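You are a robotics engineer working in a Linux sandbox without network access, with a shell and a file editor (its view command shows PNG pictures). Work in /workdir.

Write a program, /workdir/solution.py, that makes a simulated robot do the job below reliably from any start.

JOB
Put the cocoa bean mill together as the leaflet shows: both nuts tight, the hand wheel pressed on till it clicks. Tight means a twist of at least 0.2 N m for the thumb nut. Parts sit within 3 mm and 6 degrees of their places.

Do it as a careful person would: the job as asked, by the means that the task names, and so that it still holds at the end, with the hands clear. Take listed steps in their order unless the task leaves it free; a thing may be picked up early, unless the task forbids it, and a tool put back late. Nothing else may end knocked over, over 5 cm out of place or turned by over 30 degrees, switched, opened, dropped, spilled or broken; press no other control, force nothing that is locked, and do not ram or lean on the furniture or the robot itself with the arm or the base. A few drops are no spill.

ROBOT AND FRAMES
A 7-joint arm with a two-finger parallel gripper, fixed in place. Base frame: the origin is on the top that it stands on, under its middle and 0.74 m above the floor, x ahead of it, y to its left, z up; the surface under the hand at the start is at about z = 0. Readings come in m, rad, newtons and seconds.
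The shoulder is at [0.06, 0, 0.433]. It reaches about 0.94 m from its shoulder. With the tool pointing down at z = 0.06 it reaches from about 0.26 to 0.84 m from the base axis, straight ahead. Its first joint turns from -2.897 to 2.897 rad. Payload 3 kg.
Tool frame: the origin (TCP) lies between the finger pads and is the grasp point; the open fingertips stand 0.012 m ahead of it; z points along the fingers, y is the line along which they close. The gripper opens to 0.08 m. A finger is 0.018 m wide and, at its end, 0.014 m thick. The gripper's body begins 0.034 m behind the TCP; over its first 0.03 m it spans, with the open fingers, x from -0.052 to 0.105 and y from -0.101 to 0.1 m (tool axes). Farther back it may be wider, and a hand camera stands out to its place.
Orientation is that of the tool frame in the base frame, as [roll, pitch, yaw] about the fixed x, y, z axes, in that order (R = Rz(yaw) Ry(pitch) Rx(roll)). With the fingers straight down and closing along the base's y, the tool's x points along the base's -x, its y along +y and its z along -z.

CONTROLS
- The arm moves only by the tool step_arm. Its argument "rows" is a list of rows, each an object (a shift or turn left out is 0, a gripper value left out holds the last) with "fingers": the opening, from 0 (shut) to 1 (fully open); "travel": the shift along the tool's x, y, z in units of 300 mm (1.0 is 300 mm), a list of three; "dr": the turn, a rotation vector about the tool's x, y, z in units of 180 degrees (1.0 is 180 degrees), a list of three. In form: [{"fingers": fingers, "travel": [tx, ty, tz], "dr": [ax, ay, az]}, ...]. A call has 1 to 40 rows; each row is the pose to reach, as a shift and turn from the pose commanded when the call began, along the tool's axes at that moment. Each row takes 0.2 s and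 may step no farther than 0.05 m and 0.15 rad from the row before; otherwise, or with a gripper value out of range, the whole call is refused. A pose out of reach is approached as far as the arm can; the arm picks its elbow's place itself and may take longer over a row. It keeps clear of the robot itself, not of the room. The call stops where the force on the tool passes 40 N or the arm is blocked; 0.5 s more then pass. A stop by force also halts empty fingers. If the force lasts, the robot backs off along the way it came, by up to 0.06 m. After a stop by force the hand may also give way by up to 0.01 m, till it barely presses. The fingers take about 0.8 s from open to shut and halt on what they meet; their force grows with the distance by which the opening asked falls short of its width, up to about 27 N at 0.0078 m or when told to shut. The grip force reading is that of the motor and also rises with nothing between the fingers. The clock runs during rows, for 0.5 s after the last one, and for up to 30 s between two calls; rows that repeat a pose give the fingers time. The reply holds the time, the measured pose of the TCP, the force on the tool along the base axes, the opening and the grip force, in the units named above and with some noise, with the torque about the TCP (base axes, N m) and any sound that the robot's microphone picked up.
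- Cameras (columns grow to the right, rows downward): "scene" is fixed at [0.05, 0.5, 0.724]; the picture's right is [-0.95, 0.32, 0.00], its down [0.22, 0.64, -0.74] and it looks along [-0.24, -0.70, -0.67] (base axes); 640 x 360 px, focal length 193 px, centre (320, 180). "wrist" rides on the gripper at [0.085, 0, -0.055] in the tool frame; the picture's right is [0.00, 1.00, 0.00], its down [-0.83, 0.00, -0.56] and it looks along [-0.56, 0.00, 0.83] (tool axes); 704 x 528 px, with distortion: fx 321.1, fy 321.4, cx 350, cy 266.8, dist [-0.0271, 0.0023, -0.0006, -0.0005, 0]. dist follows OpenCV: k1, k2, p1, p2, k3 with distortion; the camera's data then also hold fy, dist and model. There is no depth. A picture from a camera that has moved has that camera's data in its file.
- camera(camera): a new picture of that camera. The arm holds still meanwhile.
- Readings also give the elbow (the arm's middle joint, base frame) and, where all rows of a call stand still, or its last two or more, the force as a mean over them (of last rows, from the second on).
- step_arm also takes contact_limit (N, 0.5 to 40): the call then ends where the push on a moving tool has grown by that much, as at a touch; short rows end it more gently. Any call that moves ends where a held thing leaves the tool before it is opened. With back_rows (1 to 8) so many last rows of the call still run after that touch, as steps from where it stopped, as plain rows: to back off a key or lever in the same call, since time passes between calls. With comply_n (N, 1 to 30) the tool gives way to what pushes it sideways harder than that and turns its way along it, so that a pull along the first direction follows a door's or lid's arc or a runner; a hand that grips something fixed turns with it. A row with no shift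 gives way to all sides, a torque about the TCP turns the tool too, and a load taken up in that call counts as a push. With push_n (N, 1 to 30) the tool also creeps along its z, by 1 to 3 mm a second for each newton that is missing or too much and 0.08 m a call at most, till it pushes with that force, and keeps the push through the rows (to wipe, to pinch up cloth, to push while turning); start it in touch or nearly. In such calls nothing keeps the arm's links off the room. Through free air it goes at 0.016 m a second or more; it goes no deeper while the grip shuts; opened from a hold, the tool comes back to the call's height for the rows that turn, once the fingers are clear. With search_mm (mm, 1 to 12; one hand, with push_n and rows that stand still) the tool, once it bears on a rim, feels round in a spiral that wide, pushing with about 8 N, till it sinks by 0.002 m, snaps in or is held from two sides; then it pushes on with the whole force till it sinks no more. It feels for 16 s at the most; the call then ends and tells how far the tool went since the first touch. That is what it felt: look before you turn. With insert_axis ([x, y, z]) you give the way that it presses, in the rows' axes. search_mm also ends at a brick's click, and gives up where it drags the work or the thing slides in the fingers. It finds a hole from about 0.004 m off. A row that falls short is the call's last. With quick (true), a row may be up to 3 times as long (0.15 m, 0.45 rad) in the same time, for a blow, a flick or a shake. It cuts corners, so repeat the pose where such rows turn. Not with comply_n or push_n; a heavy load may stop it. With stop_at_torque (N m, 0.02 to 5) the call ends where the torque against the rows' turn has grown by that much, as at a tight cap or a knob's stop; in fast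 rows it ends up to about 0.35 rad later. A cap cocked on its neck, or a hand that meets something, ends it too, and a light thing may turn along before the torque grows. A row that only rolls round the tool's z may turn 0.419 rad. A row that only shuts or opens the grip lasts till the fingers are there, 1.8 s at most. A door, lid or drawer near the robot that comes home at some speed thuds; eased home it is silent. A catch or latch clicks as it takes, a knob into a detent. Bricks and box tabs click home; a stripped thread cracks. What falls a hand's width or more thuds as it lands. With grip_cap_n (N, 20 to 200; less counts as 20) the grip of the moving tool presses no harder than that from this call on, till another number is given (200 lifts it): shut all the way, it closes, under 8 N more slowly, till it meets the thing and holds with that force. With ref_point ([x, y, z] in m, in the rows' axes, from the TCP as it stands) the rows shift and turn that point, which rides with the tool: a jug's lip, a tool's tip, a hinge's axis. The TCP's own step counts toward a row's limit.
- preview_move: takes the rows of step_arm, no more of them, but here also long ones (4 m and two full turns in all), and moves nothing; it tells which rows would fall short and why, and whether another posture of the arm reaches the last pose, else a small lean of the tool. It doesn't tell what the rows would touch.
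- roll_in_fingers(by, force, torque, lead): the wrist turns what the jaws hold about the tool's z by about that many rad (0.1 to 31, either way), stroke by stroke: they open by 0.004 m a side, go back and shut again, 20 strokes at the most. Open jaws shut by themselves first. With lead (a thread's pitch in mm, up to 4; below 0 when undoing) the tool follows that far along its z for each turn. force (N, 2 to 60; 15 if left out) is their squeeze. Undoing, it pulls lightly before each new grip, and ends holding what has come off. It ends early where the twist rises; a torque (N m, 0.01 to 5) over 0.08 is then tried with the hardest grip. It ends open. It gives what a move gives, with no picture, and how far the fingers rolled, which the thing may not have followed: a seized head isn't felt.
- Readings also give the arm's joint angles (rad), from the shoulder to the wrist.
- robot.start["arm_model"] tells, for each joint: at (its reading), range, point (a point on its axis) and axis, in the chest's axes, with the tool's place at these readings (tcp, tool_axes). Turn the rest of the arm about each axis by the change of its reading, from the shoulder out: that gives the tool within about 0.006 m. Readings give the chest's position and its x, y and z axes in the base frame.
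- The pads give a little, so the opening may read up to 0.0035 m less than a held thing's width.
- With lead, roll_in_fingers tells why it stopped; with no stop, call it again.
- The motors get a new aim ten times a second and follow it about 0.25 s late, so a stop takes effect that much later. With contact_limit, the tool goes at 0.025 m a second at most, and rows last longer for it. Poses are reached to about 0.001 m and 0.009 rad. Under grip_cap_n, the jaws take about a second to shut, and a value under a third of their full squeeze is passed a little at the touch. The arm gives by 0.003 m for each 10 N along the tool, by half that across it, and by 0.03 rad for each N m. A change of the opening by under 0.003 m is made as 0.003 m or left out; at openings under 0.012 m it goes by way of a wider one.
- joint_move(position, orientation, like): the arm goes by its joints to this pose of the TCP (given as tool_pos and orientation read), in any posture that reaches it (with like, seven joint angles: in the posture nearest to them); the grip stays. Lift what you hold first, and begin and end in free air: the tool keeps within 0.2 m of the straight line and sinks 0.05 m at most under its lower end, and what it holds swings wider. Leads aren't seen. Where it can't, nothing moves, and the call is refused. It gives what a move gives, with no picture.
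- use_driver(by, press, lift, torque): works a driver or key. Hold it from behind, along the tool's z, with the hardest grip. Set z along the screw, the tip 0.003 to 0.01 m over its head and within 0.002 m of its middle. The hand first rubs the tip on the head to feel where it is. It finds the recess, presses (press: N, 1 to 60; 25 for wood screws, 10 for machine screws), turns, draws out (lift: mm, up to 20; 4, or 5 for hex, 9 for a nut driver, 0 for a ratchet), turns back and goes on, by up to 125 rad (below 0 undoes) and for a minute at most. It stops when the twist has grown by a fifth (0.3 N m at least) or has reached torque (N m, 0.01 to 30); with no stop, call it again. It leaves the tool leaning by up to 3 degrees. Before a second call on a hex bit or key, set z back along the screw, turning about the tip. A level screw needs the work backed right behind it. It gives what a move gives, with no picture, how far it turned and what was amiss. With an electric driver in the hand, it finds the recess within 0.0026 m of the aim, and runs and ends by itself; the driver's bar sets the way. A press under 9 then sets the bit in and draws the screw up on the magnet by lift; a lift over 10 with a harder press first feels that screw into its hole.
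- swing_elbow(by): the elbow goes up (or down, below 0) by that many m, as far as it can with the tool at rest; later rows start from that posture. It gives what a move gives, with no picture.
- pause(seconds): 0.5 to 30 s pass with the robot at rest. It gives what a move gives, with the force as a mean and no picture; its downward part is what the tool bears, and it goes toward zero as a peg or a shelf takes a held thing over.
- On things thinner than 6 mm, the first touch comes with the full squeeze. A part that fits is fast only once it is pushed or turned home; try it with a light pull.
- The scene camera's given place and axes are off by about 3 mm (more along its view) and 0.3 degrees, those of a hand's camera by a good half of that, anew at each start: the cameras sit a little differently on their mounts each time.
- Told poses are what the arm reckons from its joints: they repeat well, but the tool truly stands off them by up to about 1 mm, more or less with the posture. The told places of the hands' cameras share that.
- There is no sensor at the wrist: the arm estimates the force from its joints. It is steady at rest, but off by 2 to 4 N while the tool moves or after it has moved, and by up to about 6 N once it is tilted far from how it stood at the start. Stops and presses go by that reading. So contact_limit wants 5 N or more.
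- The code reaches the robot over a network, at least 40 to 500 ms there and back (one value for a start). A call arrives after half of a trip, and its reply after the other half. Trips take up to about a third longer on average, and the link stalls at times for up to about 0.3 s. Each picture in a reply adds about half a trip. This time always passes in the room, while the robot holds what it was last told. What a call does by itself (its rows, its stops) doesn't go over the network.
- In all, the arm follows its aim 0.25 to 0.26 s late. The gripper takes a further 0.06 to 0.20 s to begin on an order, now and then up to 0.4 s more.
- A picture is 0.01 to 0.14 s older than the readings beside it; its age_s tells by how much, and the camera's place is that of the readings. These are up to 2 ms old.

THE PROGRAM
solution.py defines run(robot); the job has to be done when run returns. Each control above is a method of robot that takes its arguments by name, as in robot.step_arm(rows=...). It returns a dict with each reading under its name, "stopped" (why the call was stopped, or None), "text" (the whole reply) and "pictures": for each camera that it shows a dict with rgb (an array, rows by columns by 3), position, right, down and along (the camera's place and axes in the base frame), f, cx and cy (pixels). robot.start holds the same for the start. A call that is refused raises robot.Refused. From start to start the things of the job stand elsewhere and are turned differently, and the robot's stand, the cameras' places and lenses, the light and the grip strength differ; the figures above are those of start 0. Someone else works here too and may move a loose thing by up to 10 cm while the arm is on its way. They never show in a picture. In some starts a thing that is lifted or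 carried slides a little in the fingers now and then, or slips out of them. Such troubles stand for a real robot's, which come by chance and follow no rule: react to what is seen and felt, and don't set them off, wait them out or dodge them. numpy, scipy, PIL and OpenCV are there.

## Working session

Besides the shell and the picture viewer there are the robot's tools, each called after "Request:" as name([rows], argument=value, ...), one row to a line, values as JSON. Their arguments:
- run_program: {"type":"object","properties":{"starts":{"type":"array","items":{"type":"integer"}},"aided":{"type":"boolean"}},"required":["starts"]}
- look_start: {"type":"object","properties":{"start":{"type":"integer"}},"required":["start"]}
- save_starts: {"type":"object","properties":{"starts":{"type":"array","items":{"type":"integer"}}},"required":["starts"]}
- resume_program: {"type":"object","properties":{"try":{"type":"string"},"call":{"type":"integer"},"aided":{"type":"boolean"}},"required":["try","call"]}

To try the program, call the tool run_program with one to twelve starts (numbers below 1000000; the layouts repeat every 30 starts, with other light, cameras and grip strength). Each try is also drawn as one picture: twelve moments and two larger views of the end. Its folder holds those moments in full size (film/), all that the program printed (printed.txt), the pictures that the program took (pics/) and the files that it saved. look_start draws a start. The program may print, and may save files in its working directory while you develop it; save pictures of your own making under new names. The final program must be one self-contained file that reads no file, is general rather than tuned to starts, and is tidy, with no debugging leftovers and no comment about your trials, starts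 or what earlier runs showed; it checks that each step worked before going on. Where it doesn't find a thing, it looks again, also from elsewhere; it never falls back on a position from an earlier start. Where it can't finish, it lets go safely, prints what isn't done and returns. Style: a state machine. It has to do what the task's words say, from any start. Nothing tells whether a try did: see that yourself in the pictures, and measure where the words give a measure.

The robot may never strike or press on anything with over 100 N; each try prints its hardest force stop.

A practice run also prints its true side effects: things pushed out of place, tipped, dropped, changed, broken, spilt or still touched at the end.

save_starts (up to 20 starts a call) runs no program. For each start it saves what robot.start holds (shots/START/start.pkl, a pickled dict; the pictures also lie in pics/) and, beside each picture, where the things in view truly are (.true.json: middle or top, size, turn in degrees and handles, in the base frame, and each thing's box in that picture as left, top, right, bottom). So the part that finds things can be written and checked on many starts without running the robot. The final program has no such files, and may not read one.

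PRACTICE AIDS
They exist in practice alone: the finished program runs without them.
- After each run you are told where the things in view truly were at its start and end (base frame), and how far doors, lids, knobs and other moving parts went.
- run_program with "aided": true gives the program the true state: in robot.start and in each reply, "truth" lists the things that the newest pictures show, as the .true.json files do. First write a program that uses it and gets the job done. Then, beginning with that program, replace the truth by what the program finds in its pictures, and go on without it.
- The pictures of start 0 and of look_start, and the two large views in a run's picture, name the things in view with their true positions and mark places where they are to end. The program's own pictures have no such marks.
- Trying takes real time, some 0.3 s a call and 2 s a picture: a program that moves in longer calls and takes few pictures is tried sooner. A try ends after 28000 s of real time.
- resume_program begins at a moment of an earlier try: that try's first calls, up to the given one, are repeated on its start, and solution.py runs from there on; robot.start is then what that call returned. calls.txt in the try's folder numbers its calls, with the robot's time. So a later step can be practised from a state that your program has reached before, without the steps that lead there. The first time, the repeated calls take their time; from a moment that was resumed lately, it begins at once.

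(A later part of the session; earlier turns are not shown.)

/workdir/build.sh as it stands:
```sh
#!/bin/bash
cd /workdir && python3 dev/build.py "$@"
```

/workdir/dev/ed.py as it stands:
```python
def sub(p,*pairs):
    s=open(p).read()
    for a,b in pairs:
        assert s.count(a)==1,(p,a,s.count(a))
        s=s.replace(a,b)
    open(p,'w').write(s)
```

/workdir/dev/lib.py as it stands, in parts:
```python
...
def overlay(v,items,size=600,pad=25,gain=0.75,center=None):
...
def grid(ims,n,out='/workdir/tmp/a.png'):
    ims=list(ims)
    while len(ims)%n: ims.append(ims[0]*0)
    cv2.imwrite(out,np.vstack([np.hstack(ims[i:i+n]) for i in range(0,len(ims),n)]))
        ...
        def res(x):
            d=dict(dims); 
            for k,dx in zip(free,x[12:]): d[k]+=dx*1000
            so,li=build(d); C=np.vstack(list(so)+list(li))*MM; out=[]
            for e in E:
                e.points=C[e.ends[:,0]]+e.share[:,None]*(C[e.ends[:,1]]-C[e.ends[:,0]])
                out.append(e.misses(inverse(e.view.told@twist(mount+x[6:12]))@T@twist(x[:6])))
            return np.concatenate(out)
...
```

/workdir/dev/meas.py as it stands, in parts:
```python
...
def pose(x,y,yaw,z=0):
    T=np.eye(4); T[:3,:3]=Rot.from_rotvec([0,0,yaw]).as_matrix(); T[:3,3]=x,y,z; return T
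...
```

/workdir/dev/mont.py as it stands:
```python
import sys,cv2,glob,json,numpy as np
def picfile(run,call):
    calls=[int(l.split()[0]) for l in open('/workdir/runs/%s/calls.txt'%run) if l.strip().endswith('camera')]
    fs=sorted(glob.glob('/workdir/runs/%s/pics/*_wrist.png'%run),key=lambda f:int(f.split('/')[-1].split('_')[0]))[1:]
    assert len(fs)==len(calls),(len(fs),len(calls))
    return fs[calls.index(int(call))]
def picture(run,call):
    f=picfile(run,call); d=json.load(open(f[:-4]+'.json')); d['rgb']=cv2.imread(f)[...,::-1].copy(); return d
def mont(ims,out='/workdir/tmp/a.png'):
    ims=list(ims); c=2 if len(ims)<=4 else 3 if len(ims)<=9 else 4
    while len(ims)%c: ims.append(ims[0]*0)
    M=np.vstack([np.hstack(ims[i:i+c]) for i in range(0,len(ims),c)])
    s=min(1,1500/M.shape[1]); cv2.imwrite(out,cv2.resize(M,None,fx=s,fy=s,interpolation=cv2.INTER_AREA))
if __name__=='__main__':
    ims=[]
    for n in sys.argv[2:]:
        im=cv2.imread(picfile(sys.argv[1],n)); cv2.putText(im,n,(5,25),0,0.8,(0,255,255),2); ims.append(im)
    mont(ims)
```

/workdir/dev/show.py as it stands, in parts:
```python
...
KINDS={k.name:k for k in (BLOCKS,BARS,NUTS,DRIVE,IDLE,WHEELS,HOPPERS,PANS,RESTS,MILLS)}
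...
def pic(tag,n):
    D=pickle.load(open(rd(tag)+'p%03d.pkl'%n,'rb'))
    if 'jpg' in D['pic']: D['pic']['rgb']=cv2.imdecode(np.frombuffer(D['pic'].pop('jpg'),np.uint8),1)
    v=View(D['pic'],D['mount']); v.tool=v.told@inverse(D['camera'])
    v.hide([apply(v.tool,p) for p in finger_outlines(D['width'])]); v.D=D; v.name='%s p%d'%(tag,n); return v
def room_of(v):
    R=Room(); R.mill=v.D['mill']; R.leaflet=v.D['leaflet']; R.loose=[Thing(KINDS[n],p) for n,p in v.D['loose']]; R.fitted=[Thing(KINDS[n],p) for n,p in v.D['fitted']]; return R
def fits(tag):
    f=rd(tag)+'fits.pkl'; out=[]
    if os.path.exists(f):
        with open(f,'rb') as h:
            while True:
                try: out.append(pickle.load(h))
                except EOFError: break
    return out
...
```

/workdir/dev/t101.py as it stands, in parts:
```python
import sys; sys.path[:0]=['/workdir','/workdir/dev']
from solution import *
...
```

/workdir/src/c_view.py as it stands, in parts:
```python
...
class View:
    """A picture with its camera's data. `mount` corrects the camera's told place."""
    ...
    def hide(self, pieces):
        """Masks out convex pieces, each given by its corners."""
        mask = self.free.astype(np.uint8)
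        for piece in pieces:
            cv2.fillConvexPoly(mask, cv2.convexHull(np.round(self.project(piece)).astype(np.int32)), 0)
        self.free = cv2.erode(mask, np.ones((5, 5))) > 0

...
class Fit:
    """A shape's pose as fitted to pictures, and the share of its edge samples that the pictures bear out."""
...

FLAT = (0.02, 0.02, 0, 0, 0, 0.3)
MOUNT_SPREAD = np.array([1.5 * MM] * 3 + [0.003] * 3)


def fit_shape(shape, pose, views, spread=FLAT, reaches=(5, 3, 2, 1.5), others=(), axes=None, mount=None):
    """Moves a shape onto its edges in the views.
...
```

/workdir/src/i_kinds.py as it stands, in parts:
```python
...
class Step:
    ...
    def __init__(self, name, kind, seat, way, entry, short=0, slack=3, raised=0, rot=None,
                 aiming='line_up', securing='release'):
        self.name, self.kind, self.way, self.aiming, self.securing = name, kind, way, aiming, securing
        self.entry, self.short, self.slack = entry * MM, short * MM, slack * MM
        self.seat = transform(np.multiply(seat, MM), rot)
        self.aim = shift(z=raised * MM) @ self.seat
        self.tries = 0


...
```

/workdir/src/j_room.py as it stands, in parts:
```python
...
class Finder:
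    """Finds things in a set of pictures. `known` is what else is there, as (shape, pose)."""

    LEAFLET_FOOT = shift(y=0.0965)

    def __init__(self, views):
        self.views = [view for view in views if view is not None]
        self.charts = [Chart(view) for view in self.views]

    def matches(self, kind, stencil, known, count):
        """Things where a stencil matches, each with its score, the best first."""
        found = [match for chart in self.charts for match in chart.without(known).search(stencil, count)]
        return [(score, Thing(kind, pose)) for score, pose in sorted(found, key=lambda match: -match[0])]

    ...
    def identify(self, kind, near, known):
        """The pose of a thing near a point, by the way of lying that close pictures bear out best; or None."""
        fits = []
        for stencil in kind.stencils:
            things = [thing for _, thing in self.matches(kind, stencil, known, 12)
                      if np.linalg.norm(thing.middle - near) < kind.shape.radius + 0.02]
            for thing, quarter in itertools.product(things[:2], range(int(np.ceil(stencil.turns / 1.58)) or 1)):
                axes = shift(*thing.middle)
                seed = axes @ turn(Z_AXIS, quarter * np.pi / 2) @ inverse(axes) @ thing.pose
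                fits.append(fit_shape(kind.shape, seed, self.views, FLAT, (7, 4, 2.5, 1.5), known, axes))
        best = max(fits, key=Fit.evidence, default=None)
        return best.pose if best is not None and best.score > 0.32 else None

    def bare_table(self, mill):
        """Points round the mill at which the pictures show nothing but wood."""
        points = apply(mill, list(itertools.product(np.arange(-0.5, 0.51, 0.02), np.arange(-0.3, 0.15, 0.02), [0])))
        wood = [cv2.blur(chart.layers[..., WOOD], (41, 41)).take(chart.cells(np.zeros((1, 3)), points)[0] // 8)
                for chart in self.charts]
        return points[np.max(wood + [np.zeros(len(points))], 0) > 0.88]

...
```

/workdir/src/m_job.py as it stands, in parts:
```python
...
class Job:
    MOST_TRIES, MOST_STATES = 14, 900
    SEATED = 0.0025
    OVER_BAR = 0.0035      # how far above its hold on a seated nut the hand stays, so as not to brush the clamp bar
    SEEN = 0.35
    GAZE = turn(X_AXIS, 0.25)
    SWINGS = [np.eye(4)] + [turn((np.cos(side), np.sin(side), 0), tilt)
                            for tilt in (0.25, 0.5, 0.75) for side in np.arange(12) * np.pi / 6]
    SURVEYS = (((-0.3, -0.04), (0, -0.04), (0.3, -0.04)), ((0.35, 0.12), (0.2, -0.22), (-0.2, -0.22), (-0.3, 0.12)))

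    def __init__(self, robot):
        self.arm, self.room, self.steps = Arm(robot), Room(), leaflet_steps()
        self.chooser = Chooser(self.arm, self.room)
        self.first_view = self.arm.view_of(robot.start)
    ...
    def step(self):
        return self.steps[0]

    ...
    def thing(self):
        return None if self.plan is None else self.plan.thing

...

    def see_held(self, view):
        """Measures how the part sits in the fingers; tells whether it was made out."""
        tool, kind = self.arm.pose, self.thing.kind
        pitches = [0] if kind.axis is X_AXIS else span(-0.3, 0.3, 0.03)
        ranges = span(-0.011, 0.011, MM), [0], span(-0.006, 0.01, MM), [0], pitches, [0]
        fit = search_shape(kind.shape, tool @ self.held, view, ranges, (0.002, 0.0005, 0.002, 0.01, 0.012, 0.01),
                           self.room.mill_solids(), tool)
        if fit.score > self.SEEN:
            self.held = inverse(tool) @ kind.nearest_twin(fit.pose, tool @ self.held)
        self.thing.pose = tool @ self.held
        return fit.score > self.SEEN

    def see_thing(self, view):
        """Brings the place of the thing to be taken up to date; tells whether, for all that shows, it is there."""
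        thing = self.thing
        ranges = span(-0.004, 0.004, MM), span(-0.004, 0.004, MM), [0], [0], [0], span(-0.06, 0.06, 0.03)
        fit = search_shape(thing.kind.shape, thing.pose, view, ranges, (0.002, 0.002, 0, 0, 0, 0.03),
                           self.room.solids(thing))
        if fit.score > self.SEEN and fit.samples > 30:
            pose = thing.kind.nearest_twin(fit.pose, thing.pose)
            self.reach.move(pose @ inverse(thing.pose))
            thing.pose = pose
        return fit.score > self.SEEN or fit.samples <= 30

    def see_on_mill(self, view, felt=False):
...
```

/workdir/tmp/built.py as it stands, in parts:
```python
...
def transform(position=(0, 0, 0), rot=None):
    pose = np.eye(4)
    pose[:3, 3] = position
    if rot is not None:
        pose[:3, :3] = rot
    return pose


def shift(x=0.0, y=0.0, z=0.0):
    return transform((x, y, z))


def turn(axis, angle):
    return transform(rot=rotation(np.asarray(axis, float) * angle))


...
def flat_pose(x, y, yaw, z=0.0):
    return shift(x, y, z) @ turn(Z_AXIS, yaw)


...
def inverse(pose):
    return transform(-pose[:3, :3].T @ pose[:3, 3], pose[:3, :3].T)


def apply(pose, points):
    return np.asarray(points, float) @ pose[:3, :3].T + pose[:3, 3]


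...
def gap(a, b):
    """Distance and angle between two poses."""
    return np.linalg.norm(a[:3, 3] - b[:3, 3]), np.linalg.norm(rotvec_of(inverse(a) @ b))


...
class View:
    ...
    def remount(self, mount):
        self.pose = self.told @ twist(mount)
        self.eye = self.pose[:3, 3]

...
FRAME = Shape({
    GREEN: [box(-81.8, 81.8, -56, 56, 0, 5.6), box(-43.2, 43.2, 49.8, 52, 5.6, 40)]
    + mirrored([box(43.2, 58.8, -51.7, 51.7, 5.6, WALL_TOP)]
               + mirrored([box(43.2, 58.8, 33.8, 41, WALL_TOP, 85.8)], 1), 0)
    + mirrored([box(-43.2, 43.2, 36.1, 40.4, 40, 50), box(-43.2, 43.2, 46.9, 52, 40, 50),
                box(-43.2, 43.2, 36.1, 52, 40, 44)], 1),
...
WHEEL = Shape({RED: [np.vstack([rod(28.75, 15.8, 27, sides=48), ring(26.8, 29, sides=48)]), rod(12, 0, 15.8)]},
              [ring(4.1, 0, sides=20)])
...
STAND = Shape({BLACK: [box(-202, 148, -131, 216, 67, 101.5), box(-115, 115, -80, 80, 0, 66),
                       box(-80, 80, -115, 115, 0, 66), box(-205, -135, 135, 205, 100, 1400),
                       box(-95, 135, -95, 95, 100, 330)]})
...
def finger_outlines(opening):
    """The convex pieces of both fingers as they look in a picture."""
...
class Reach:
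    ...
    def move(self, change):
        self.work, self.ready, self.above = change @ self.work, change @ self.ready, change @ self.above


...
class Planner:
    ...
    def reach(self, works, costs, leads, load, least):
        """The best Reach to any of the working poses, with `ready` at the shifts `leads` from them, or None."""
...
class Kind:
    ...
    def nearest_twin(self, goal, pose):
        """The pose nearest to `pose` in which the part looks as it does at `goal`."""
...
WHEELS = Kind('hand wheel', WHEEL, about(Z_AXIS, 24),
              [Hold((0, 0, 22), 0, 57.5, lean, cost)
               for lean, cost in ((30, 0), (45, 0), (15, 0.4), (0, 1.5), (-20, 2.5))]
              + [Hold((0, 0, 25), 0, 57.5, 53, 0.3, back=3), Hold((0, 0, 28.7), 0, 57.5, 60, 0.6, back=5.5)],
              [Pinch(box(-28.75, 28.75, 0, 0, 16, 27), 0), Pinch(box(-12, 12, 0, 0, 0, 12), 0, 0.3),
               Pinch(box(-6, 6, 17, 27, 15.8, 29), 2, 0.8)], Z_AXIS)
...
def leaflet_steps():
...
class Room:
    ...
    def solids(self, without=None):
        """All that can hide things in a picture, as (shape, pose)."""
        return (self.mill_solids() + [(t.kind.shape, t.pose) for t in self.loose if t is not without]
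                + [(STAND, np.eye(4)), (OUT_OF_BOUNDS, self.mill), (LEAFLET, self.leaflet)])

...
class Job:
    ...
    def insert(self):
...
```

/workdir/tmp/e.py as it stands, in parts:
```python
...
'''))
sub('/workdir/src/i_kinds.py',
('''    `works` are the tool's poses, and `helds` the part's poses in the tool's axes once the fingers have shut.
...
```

```bash
cd /workdir && export OMP_NUM_THREADS=1 OPENBLAS_NUM_THREADS=1 && cat dev/ident.py; python3 - <<'E'
import sys
sys.path.insert(0,'/workdir/dev')
from ed import sub
sub('src/j_room.py',("""        best = max(fits, key=Fit.evidence, default=None)
        return best.pose if best is not None and best.score > 0.32 else None
""","""        fits.sort(key=Fit.evidence, reverse=True)
        if fits and fits[0].score < 0.6:
            propped = max((fit for flat in fits[:3] for fit in self.propped(kind, flat.pose, known)), key=Fit.evidence)
            if propped.score > max(0.45, fits[0].score + 0.12):
                return propped.pose
        return fits[0].pose if fits and fits[0].score > 0.32 else None

    def propped(self, kind, flat, known):
        \"\"\"Fits for a thing that lies about as at a flat pose, but with one side up on something else.\"\"\"
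        axes = shift(*apply(flat, kind.shape.centre))
        for slope in self.SLOPES:
            seed = axes @ slope @ inverse(axes) @ flat
            seed = shift(z=-apply(seed, kind.tips)[:, 2].min()) @ seed
            yield fit_shape(kind.shape, seed, self.views, FREE, (9, 7, 4, 2.5, 1.5), known, axes)
"""),
("""    LEAFLET_FOOT = shift(y=0.0965)
""","""    LEAFLET_FOOT = shift(y=0.0965)
    SLOPES = [np.eye(4)] + [turn((np.cos(side), np.sin(side), 0), 0.35) for side in np.arange(6) * np.pi / 3]
"""))
sub('src/c_view.py',("FLAT = (0.02, 0.02, 0, 0, 0, 0.3)\n","FLAT = (0.02, 0.02, 0, 0, 0, 0.3)\nFREE = (0.02, 0.02, 0.02, 0.3, 0.3, 0.3)\n"))
E
cat > dev/t103.py <<'E'
from lib import *
from mont import picture
import time
CAM=transform((0.085,0,-0.055),np.c_[[0,1,0],[-0.829,0,-0.559],[-0.559,0,0.829]])
def view(run,n,width,mount=None):
    v=View(picture(run,n),mount); tool=v.told@inverse(CAM); v.hide([apply(tool,p) for p in finger_outlines(width)]); v.name=str(n); return v
run='026_start103'
calls=[int(l.split()[0]) for l in open('/workdir/runs/%s/calls.txt'%run) if l.strip().endswith('camera')]
vs=[view(run,n,0.08) for n in calls[:5]]
fit=fit_shape(FRAME,flat_pose(0.268,0.37,-np.pi/2),vs,(0.01, 0.01, 0, 0, 0, 0.05), (14, 10, 7, 5, 3, 2, 2, 1.5, 1.5),mount=np.zeros(6))
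print(fit.score,fit.mount)
known=[(FRAME,fit.pose),(STAND,np.eye(4))]+[(s.kind.shape,fit.pose@s.seat) for s in leaflet_steps()[:8]]
leads=Finder([view(run,351,0.0625,fit.mount)]).leads(WHEELS,known); print(leads)
F=Finder([view(run,n,0.0625,fit.mount) for n in (354,358,361)])
t=time.time(); p=F.identify(WHEELS,leads[0],known); print(time.time()-t,p)
print(fit_shape(WHEEL,p,F.views,FREE,(1.5,),known).score)
grid([overlay(v,[(WHEEL,p)],size=400) for v in F.views],3)
E
cd dev && python3 t103.py
```

```text
from show import *
import time
CASES=[('020_47','bearing block',19,(21,22,23),(-124,-110)),('020_47','clamp bar',46,(47,48,49),(-109,201)),('020_50','hand wheel',52,(54,55,56),(-90,-368)),
 ('020_36','clamp bar',35,(37,38,39),(-218,32)),('020_39','nib pan',73,(75,76,77),(-228,-297)),('020_38','bean hopper',61,(59,61,62),(124,-101)),('020_47','hand wheel',56,(56,58),(163,-67))]
ims=[]
for tag,k,n,close,xy in CASES:
    v=pic(tag,n); R=room_of(v); K=KINDS[k]; M=R.mill
    near=apply(M,(xy[0]*MM,xy[1]*MM,0))
    R.loose=[t for t in R.loose if not (t.kind is K and (np.linalg.norm(t.middle[:2]-near[:2])<0.06 or v.D['thing'] and np.allclose(t.pose,v.D['thing'][1])))]
    t0=time.time(); F=Finder([v]); 
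    found=sorted([m for st in K.stencils for m in F.matches(K,st,R.solids(),12)],key=lambda m:-m[0])
    L=F.leads(K,R.solids())
    print(tag,k,'stencils',len(K.stencils),'%.1fs'%(time.time()-t0),'top',[(round(s,2),np.round(apply(inverse(M),t.middle)[:2]*1000).astype(int).tolist()) for s,t in found[:7]],'leads',[np.round(apply(inverse(M),p)[:2]*1000).astype(int).tolist() for p in L])
    vs=[pic(tag,i) for i in close]; t0=time.time(); F=Finder(vs)
    P=F.identify(K,near+(0,0,K.shape.centre[2]),R.solids())
    if P is None: print('   NONE'); continue
    f=fit_shape(K.shape,P,vs,FLAT,(1.5,),R.solids())
    print('   %.1fs'%(time.time()-t0),'score %.2f'%f.score,'up',np.round(P[2,:3],2),np.round(apply(inverse(M),apply(P,K.shape.centre))*1000))
    ims+= [overlay(x,[(K.shape,P)],size=250,pad=20) for x in (vs+vs)[:3]]
grid(ims,6)
0.5776254376346192 [ 0.0005  0.002  -0.0016 -0.002  -0.0028 -0.0019]
[array([0.3322, 0.2653, 0.0078])]
2.526310682296753 [[ 0.9968  0.0743 -0.0296  0.331 ]
 [ 0.0773 -0.9901  0.1175  0.2649]
 [-0.0206 -0.1195 -0.9926  0.032 ]
 [ 0.      0.      0.      1.    ]]
0.6233064074304485
```

View /workdir/tmp/a.png

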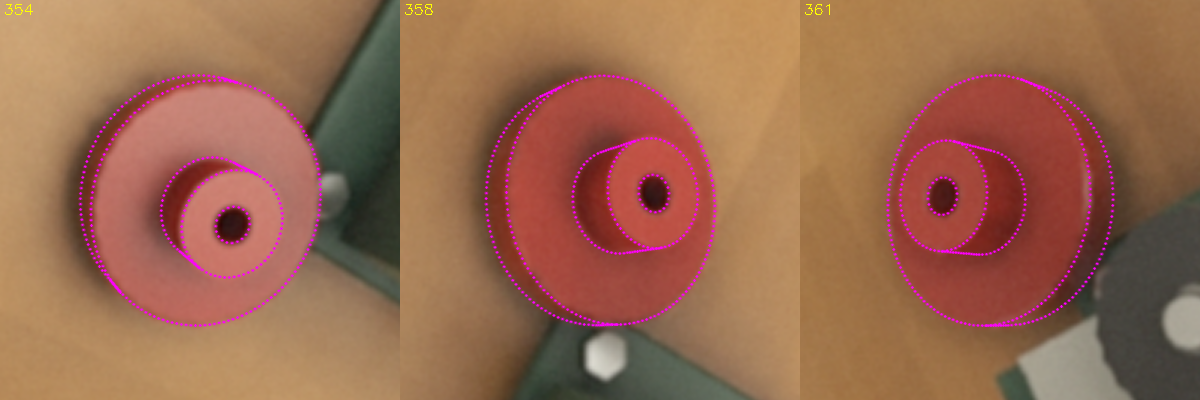

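```bash
cd /workdir/dev && export OMP_NUM_THREADS=1 OPENBLAS_NUM_THREADS=1 && cat > tilt.py <<'E'
from show import *
import time
rng=np.random.default_rng(1); cases=[]
for d in sorted(glob.glob('/workdir/runs/02[1245]_*')):
    tag=d.split('/')[-1].replace('start',''); seen=[]
    for n,k,pose,who in fits(tag):
        if who=='inspect' and all(gap(pose,p)[0]>0.02 for p in seen): cases.append((tag,n,k,pose)); seen.append(pose)
for tag,n,k,pose in cases[int(sys.argv[1])::2]:
    K=KINDS[k]; res=[]
    for ang in (0,0.12,0.3,0.5):
        vs=[pic(tag,i) for i in (n-2,n-1,n)]; R=room_of(vs[-1])
        c=apply(pose,K.shape.centre); a=rng.uniform(0,6.28)
        W=shift(*c)@turn((np.cos(a),np.sin(a),0),ang)@shift(*-c)
        W=shift(z=-apply(W@pose,K.tips)[:,2].min())@W
        for v in vs: v.told=W@v.told; v.remount(v.D['mount'])
        known=[(s,W@p) for s,p in R.solids()]
        t=time.time(); P=Finder(vs).identify(K,c+rng.normal(size=3)*0.003,known); t=time.time()-t
        if P is None: res.append('   none   %3.0fs'%t)
        else:
            P=K.nearest_twin(P,W@pose); d=np.linalg.norm(apply(P,K.shape.centre)-apply(W@pose,K.shape.centre)); e=gap(P,W@pose)[1]
            res.append('%4.1f/%4.0f %3.0fs'%(d*1000,np.degrees(e),t))
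    print(tag,n,'%-14s'%k,' | '.join(res),flush=True)
E
(timeout 570 python3 tilt.py 0 > ../tmp/t0.txt & timeout 570 python3 tilt.py 1 > ../tmp/t1.txt; wait); cat ../tmp/t0.txt ../tmp/t1.txt | sort -k3,4
```

```text
021_69 80 bean hopper     0.0/   0   3s |  0.1/   0   6s |    none     6s |    none     0s
022_72 62 bean hopper     0.1/   0   3s |  0.6/   0   6s |  0.6/   0   6s |    none     0s
024_81 67 bean hopper     0.0/   0   7s |  0.5/   0   6s |  0.5/   0   6s |    none     0s
024_81 74 bean hopper     0.0/   0   7s |  0.6/   0   8s |    none     7s |    none     0s
025_83 84 bean hopper     0.0/   0   7s |  0.9/   0   7s |    none     7s |    none     0s
021_60 19 bearing block   0.0/   0   1s |  0.3/   0   2s |  0.3/   0   2s |  0.3/   0   2s
021_60 38 bearing block   0.0/   0   1s |  0.5/   0   2s |  0.5/   0   2s |  9.2/ 177   2s
021_61 23 bearing block   0.0/   0   2s |  0.4/   0   3s |  2.3/ 179   3s |    none     0s
021_67 14 bearing block   0.0/   0   2s |  0.1/   0   3s |  0.1/   0   3s |  0.1/   0   3s
021_68 14 bearing block   0.0/   0   2s |  0.1/   0   3s |  0.1/   0   3s |  2.0/ 180   3s
021_70 23 bearing block   0.0/   0   1s |  0.6/   0   3s |  0.6/   0   3s |  1.4/ 180   3s
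021_71 23 bearing block   0.0/   0   1s |  0.1/   0   2s |  0.1/   0   2s |  6.2/ 167   2s
021_71 29 bearing block   0.0/   0   1s |  0.1/   0   2s |  2.5/  90   2s |  2.0/ 180   2s
022_70 14 bearing block   0.0/   0   2s |  0.1/   0   3s |  0.1/   0   3s |  1.8/ 180   3s
022_73 15 bearing block   0.0/   0   2s |  0.2/   0   3s |    none     3s |  1.5/ 180   3s
022_74 19 bearing block   0.0/   0   2s |  0.2/   0   3s |    none     0s |    none     3s
022_75 20 bearing block   0.0/   0   2s |  0.0/   0   3s |  0.0/   0   3s |  0.0/   0   3s
022_77 14 bearing block   0.0/   0   2s |  0.2/   0   3s |  0.2/   0   3s |    none     3s
022_77 26 bearing block   0.0/   0   1s |  0.1/   0   3s |  0.1/   0   3s |  5.0/ 168   3s
025_83 18 bearing block   0.0/   0   2s |  0.2/   0   3s |  0.2/   0   3s |  1.8/ 180   3s
025_83 25 bearing block   0.0/   0   2s |  0.3/   0   3s |  0.3/   0   3s |  0.3/   0   3s
025_85 20 bearing block   0.0/   0   2s |  0.2/   0   4s |    none     3s |    none     0s
025_86 21 bearing block   0.0/   0   2s |  0.1/   0   3s |  0.1/   0   3s |    none     0s
025_87 19 bearing block   0.0/   0   2s |  0.1/   0   3s |  2.1/ 180   3s |  2.2/  95   3s
025_93 14 bearing block   0.0/   0   2s |  0.1/   0   3s |  0.1/   0   3s |  0.1/   0   3s
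021_61 78 clamp bar       0.0/   0   1s |  0.0/   0   2s |  0.0/   0   2s |    none     0s
021_65 44 clamp bar       0.0/   0   1s |  0.5/   0   2s |  0.5/   0   2s |  0.4/   0   2s
021_69 46 clamp bar       0.0/   0   1s |  0.3/   2   2s |  0.3/   2   2s |    none     0s
021_70 53 clamp bar       0.0/   0   1s |  0.6/   1   2s |  0.5/   1   2s |    none     0s
025_83 46 clamp bar       0.0/   0   1s |  0.5/   1   2s |  0.5/   1   2s |    none     0s
025_83 58 clamp bar       0.0/   0   1s |  0.6/   1   2s |  0.6/   1   2s |    none     0s
025_90 42 clamp bar       0.0/   0   1s |  0.1/   0   2s |  0.1/   0   2s |    none     0s
025_92 42 clamp bar       0.0/   0   1s |  0.7/   1   2s |  0.7/   1   2s |  4.0/  19   2s
021_64 70 hand wheel      0.0/   0   2s |  0.5/   0   3s |  0.5/   0   3s |  0.5/   0   3s
022_76 65 hand wheel      0.0/   0   2s |  0.1/   0   3s |  0.1/   0   3s |    none     0s
022_76 72 hand wheel      0.0/   0   1s |  0.3/   0   3s |  0.3/   0   3s |    none     3s
021_63 79 nib pan         0.0/   0   8s |  3.5/ 180   7s |  0.6/ 179   7s |    none     7s
021_63 87 nib pan         0.0/   0   5s |  3.5/ 180   7s |  0.5/ 180   7s |  0.5/ 180   7s
021_64 86 nib pan         0.0/   0   5s |  0.2/   0   7s |  0.2/   0   6s |    none     0s
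021_66 70 nib pan         0.0/   0   5s |  0.2/   0   7s |  0.2/   0   6s |    none     0s
021_66 90 nib pan         0.0/   0   7s |  0.7/   0   7s |  0.5/ 180   7s |    none     6s
021_69 91 nib pan         0.0/   0   5s |  0.2/ 180   7s |  0.3/   0   7s |  0.3/   0   7s
021_70 110 nib pan         0.0/   0   5s |  0.7/   0   7s |  0.7/   0   7s |    none     0s
022_73 75 nib pan         0.0/   0   5s |  0.4/ 180   7s |    none     0s |  0.3/   0   7s
025_83 110 nib pan         0.0/   0   5s |  0.3/   0   9s |  0.3/   0   8s |    none     0s
021_64 59 thumb nut       0.0/   0   1s |  0.8/   7   1s |  0.1/   1   2s |  0.1/   0   2s
021_65 64 thumb nut       0.0/   0   1s |  1.0/   7   1s |  0.7/   0   2s |  0.7/   0   2s
021_67 59 thumb nut       0.0/   0   1s |  0.8/   7   1s |  0.1/   0   2s |  0.1/   0   2s
021_70 64 thumb nut       0.0/   0   1s |  0.8/   7   1s |    none     0s |    none     0s
021_70 79 thumb nut       0.0/   0   1s |  0.8/   7   1s |  0.4/   1   2s |  0.4/   1   2s
022_70 59 thumb nut       0.0/   0   1s |  0.8/   7   1s |  0.7/   0   2s |  0.7/   0   2s
022_76 54 thumb nut       0.0/   0   1s |  0.9/   7   1s |  0.1/   1   2s |  0.1/   1   2s
022_77 63 thumb nut       0.0/   0   1s |  0.8/   7   1s |  0.3/   0   2s |    none     0s
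025_100 54 thumb nut       0.0/   0   1s |  0.9/   7   1s |  0.3/   1   2s |  0.3/   1   2s
025_88 55 thumb nut       0.0/   0   2s |  0.5/   2   2s |  0.4/   1   2s |    none     0s
```

```bash
cd /workdir && export OMP_NUM_THREADS=1 OPENBLAS_NUM_THREADS=1 && python3 - <<'E'
import sys
sys.path.insert(0,'/workdir/dev')
from ed import sub
s=open('src/j_room.py').read()
a=s.index("    def propped("); b=s.index("    def bare_table(")
s=s[:a]+'''    def propped(self, kind, flats, known):
        """The best Fit for a thing that lies about as in one of the flat ones, but with a side up on something."""
        def refit(centred):
            return fit_shape(kind.shape, centred @ inverse(centre), self.views, FREE, (9, 7, 4, 2.5, 1.5), known, centred)

        centre, fits = shift(*kind.shape.centre), []
        for flat, slope in itertools.product(flats, self.SLOPES):
            lie = slope @ transform(rot=flat.pose[:3, :3])
            height = -apply(lie @ inverse(centre), kind.tips)[:, 2].min()
            fits.append(refit(shift(*(flat.pose @ centre)[:2, 3], height) @ lie))
        best = max(fits, key=Fit.evidence)
        return max([best] + [refit(best.pose @ centre @ turn(axis, np.pi)) for axis in np.eye(3)], key=Fit.evidence)

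'''+s[b:]
open('src/j_room.py','w').write(s)
sub('src/j_room.py',("""            propped = max((fit for flat in fits[:3] for fit in self.propped(kind, flat.pose, known)), key=Fit.evidence)
""","""            propped = self.propped(kind, fits[:3], known)
"""),("""        def refit(centred):
            return fit_shape(kind.shape, centred @ inverse(centre), self.views, FREE, (9, 7, 4, 2.5, 1.5), known, centred)
""","""        def refit(axes):
            return fit_shape(kind.shape, axes @ inverse(centre), self.views, FREE, (9, 7, 4, 2.5, 1.5), known, axes)
"""))
E
cd dev; (timeout 570 python3 tilt.py 0 > ../tmp/t0.txt & timeout 570 python3 tilt.py 1 > ../tmp/t1.txt; wait); cat ../tmp/t0.txt ../tmp/t1.txt | sort -k3,4 | grep -E "block|pan|hopper"
```

```text
021_69 80 bean hopper     0.0/   0   4s |  0.1/   0   7s |    none     7s |    none     0s
022_72 62 bean hopper     0.1/   0   3s |  0.6/   0   6s |  0.6/   0   6s |    none     0s
024_81 67 bean hopper     0.0/   0   7s |  0.5/   0   7s |  0.5/   0   7s |    none     0s
024_81 74 bean hopper     0.0/   0   7s |  0.6/   0   7s |    none     7s |    none     0s
025_83 84 bean hopper     0.0/   0   7s |  0.9/   0   7s |    none     6s |    none     0s
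021_60 19 bearing block   0.0/   0   2s |  0.3/   0   3s |  0.3/   0   3s |  0.3/   0   3s
021_60 38 bearing block   0.0/   0   2s |  0.5/   0   3s |  0.5/   0   3s |  9.0/ 178   3s
021_61 23 bearing block   0.0/   0   2s |  0.4/   0   3s |  0.4/   0   3s |    none     0s
021_67 14 bearing block   0.0/   0   2s |  0.1/   0   3s |  0.1/   0   4s |  0.1/   0   3s
021_68 14 bearing block   0.0/   0   2s |  0.1/   0   4s |  0.1/   0   3s |  0.1/   0   4s
021_70 23 bearing block   0.0/   0   2s |  0.6/   0   3s |  0.6/   0   3s |  0.6/   0   3s
021_71 23 bearing block   0.0/   0   1s |  0.1/   0   2s |  0.1/   0   3s |  6.2/ 167   2s
021_71 29 bearing block   0.0/   0   1s |  0.1/   0   2s |  2.6/  90   2s |  0.1/   0   2s
022_70 14 bearing block   0.0/   0   2s |  0.1/   0   3s |  0.1/   0   3s |  0.1/   0   3s
022_73 15 bearing block   0.0/   0   2s |  0.2/   0   3s |    none     3s |  0.2/   0   3s
022_74 19 bearing block   0.0/   0   2s |  0.2/   0   3s |    none     0s |    none     3s
022_75 20 bearing block   0.0/   0   2s |  0.0/   0   3s |  0.0/   0   3s |  0.0/   0   3s
022_77 14 bearing block   0.0/   0   1s |  0.2/   0   3s |  0.2/   0   3s |    none     3s
022_77 26 bearing block   0.0/   0   1s |  0.1/   0   3s |  0.1/   0   3s |  0.1/   0   3s
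025_83 18 bearing block   0.0/   0   2s |  0.2/   0   3s |  0.2/   0   3s |  0.2/   0   3s
025_83 25 bearing block   0.0/   0   2s |  0.3/   0   3s |  0.3/   0   3s |  0.3/   0   3s
025_85 20 bearing block   0.0/   0   2s |  0.2/   0   3s |    none     3s |    none     0s
025_86 21 bearing block   0.0/   0   2s |  0.1/   0   3s |  0.1/   0   3s |    none     0s
025_87 19 bearing block   0.0/   0   2s |  0.1/   0   3s |  0.1/   0   3s |  2.2/  95   3s
025_93 14 bearing block   0.0/   0   2s |  0.1/   0   3s |  0.1/   0   3s |  0.1/   0   3s
021_63 79 nib pan         0.0/   0   9s |  0.6/   0   8s |  0.6/   0   7s |  0.6/   0   8s
021_63 87 nib pan         0.0/   0   6s |  0.5/   0   8s |  0.5/   0   8s |  0.5/   0   8s
021_64 86 nib pan         0.0/   0   5s |  0.2/   0   8s |  0.2/   0   8s |    none     0s
021_66 70 nib pan         0.0/   0   5s |  0.2/   0   8s |  0.2/   0   8s |    none     0s
021_66 90 nib pan         0.0/   0   8s |  0.7/   0   8s |  0.7/   0   8s |    none     7s
021_69 91 nib pan         0.0/   0   5s |  0.3/   0   7s |  0.3/   0   7s |  0.3/   0   7s
021_70 110 nib pan         0.0/   0   5s |  0.7/   0   7s |  0.7/   0   7s |    none     0s
022_73 75 nib pan         0.0/   0   5s |  0.3/   0   7s |    none     0s |  0.3/   0   7s
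025_83 110 nib pan         0.0/   0   5s |  0.4/   0   7s |  0.3/   0   7s |    none     0s
```

```bash
cd /workdir && python3 - <<'E'
import sys
sys.path.insert(0,'/workdir/dev')
from ed import sub
sub('src/m_job.py',('''    def see_held(self, view):
''','''    def made_out(self, fit):
        """Whether a fit shows the part. Bright steel can mirror the table, so several faint showings will do too."""
        if fit.score > self.FAINT:
            self.step.faint_looks += fit.score < self.SEEN
        return fit.score > max(self.FAINT, self.SEEN - 0.05 * max(0, self.step.faint_looks - 1))

    def see_held(self, view):
'''),
('''        if fit.score > self.SEEN:
            self.held = inverse(tool) @ kind.nearest_twin(fit.pose, tool @ self.held)
        self.thing.pose = tool @ self.held
        return fit.score > self.SEEN
''','''        seen = self.made_out(fit)
        if seen:
            self.held = inverse(tool) @ kind.nearest_twin(fit.pose, tool @ self.held)
        self.thing.pose = tool @ self.held
        return seen
'''),
('''        if fit.score > self.SEEN and fit.samples > 30:
            pose = thing.kind.nearest_twin(fit.pose, thing.pose)
            self.reach.move(pose @ inverse(thing.pose))
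            thing.pose = pose
        return fit.score > self.SEEN or fit.samples <= 30
''','''        hidden = fit.samples <= 30
        if hidden or not self.made_out(fit):
            return hidden
        pose = thing.kind.nearest_twin(fit.pose, thing.pose)
        self.reach.move(pose @ inverse(thing.pose))
        thing.pose = pose
        return True
'''),
('''    SEEN = 0.35
''','''    SEEN, FAINT = 0.35, 0.2
'''))
sub('src/i_kinds.py',("        self.tries = 0\n","        self.tries = self.faint_looks = 0\n"))
E
./build.sh "dict(verbose=1, limit=2400)"
```

```text
(no output)
```

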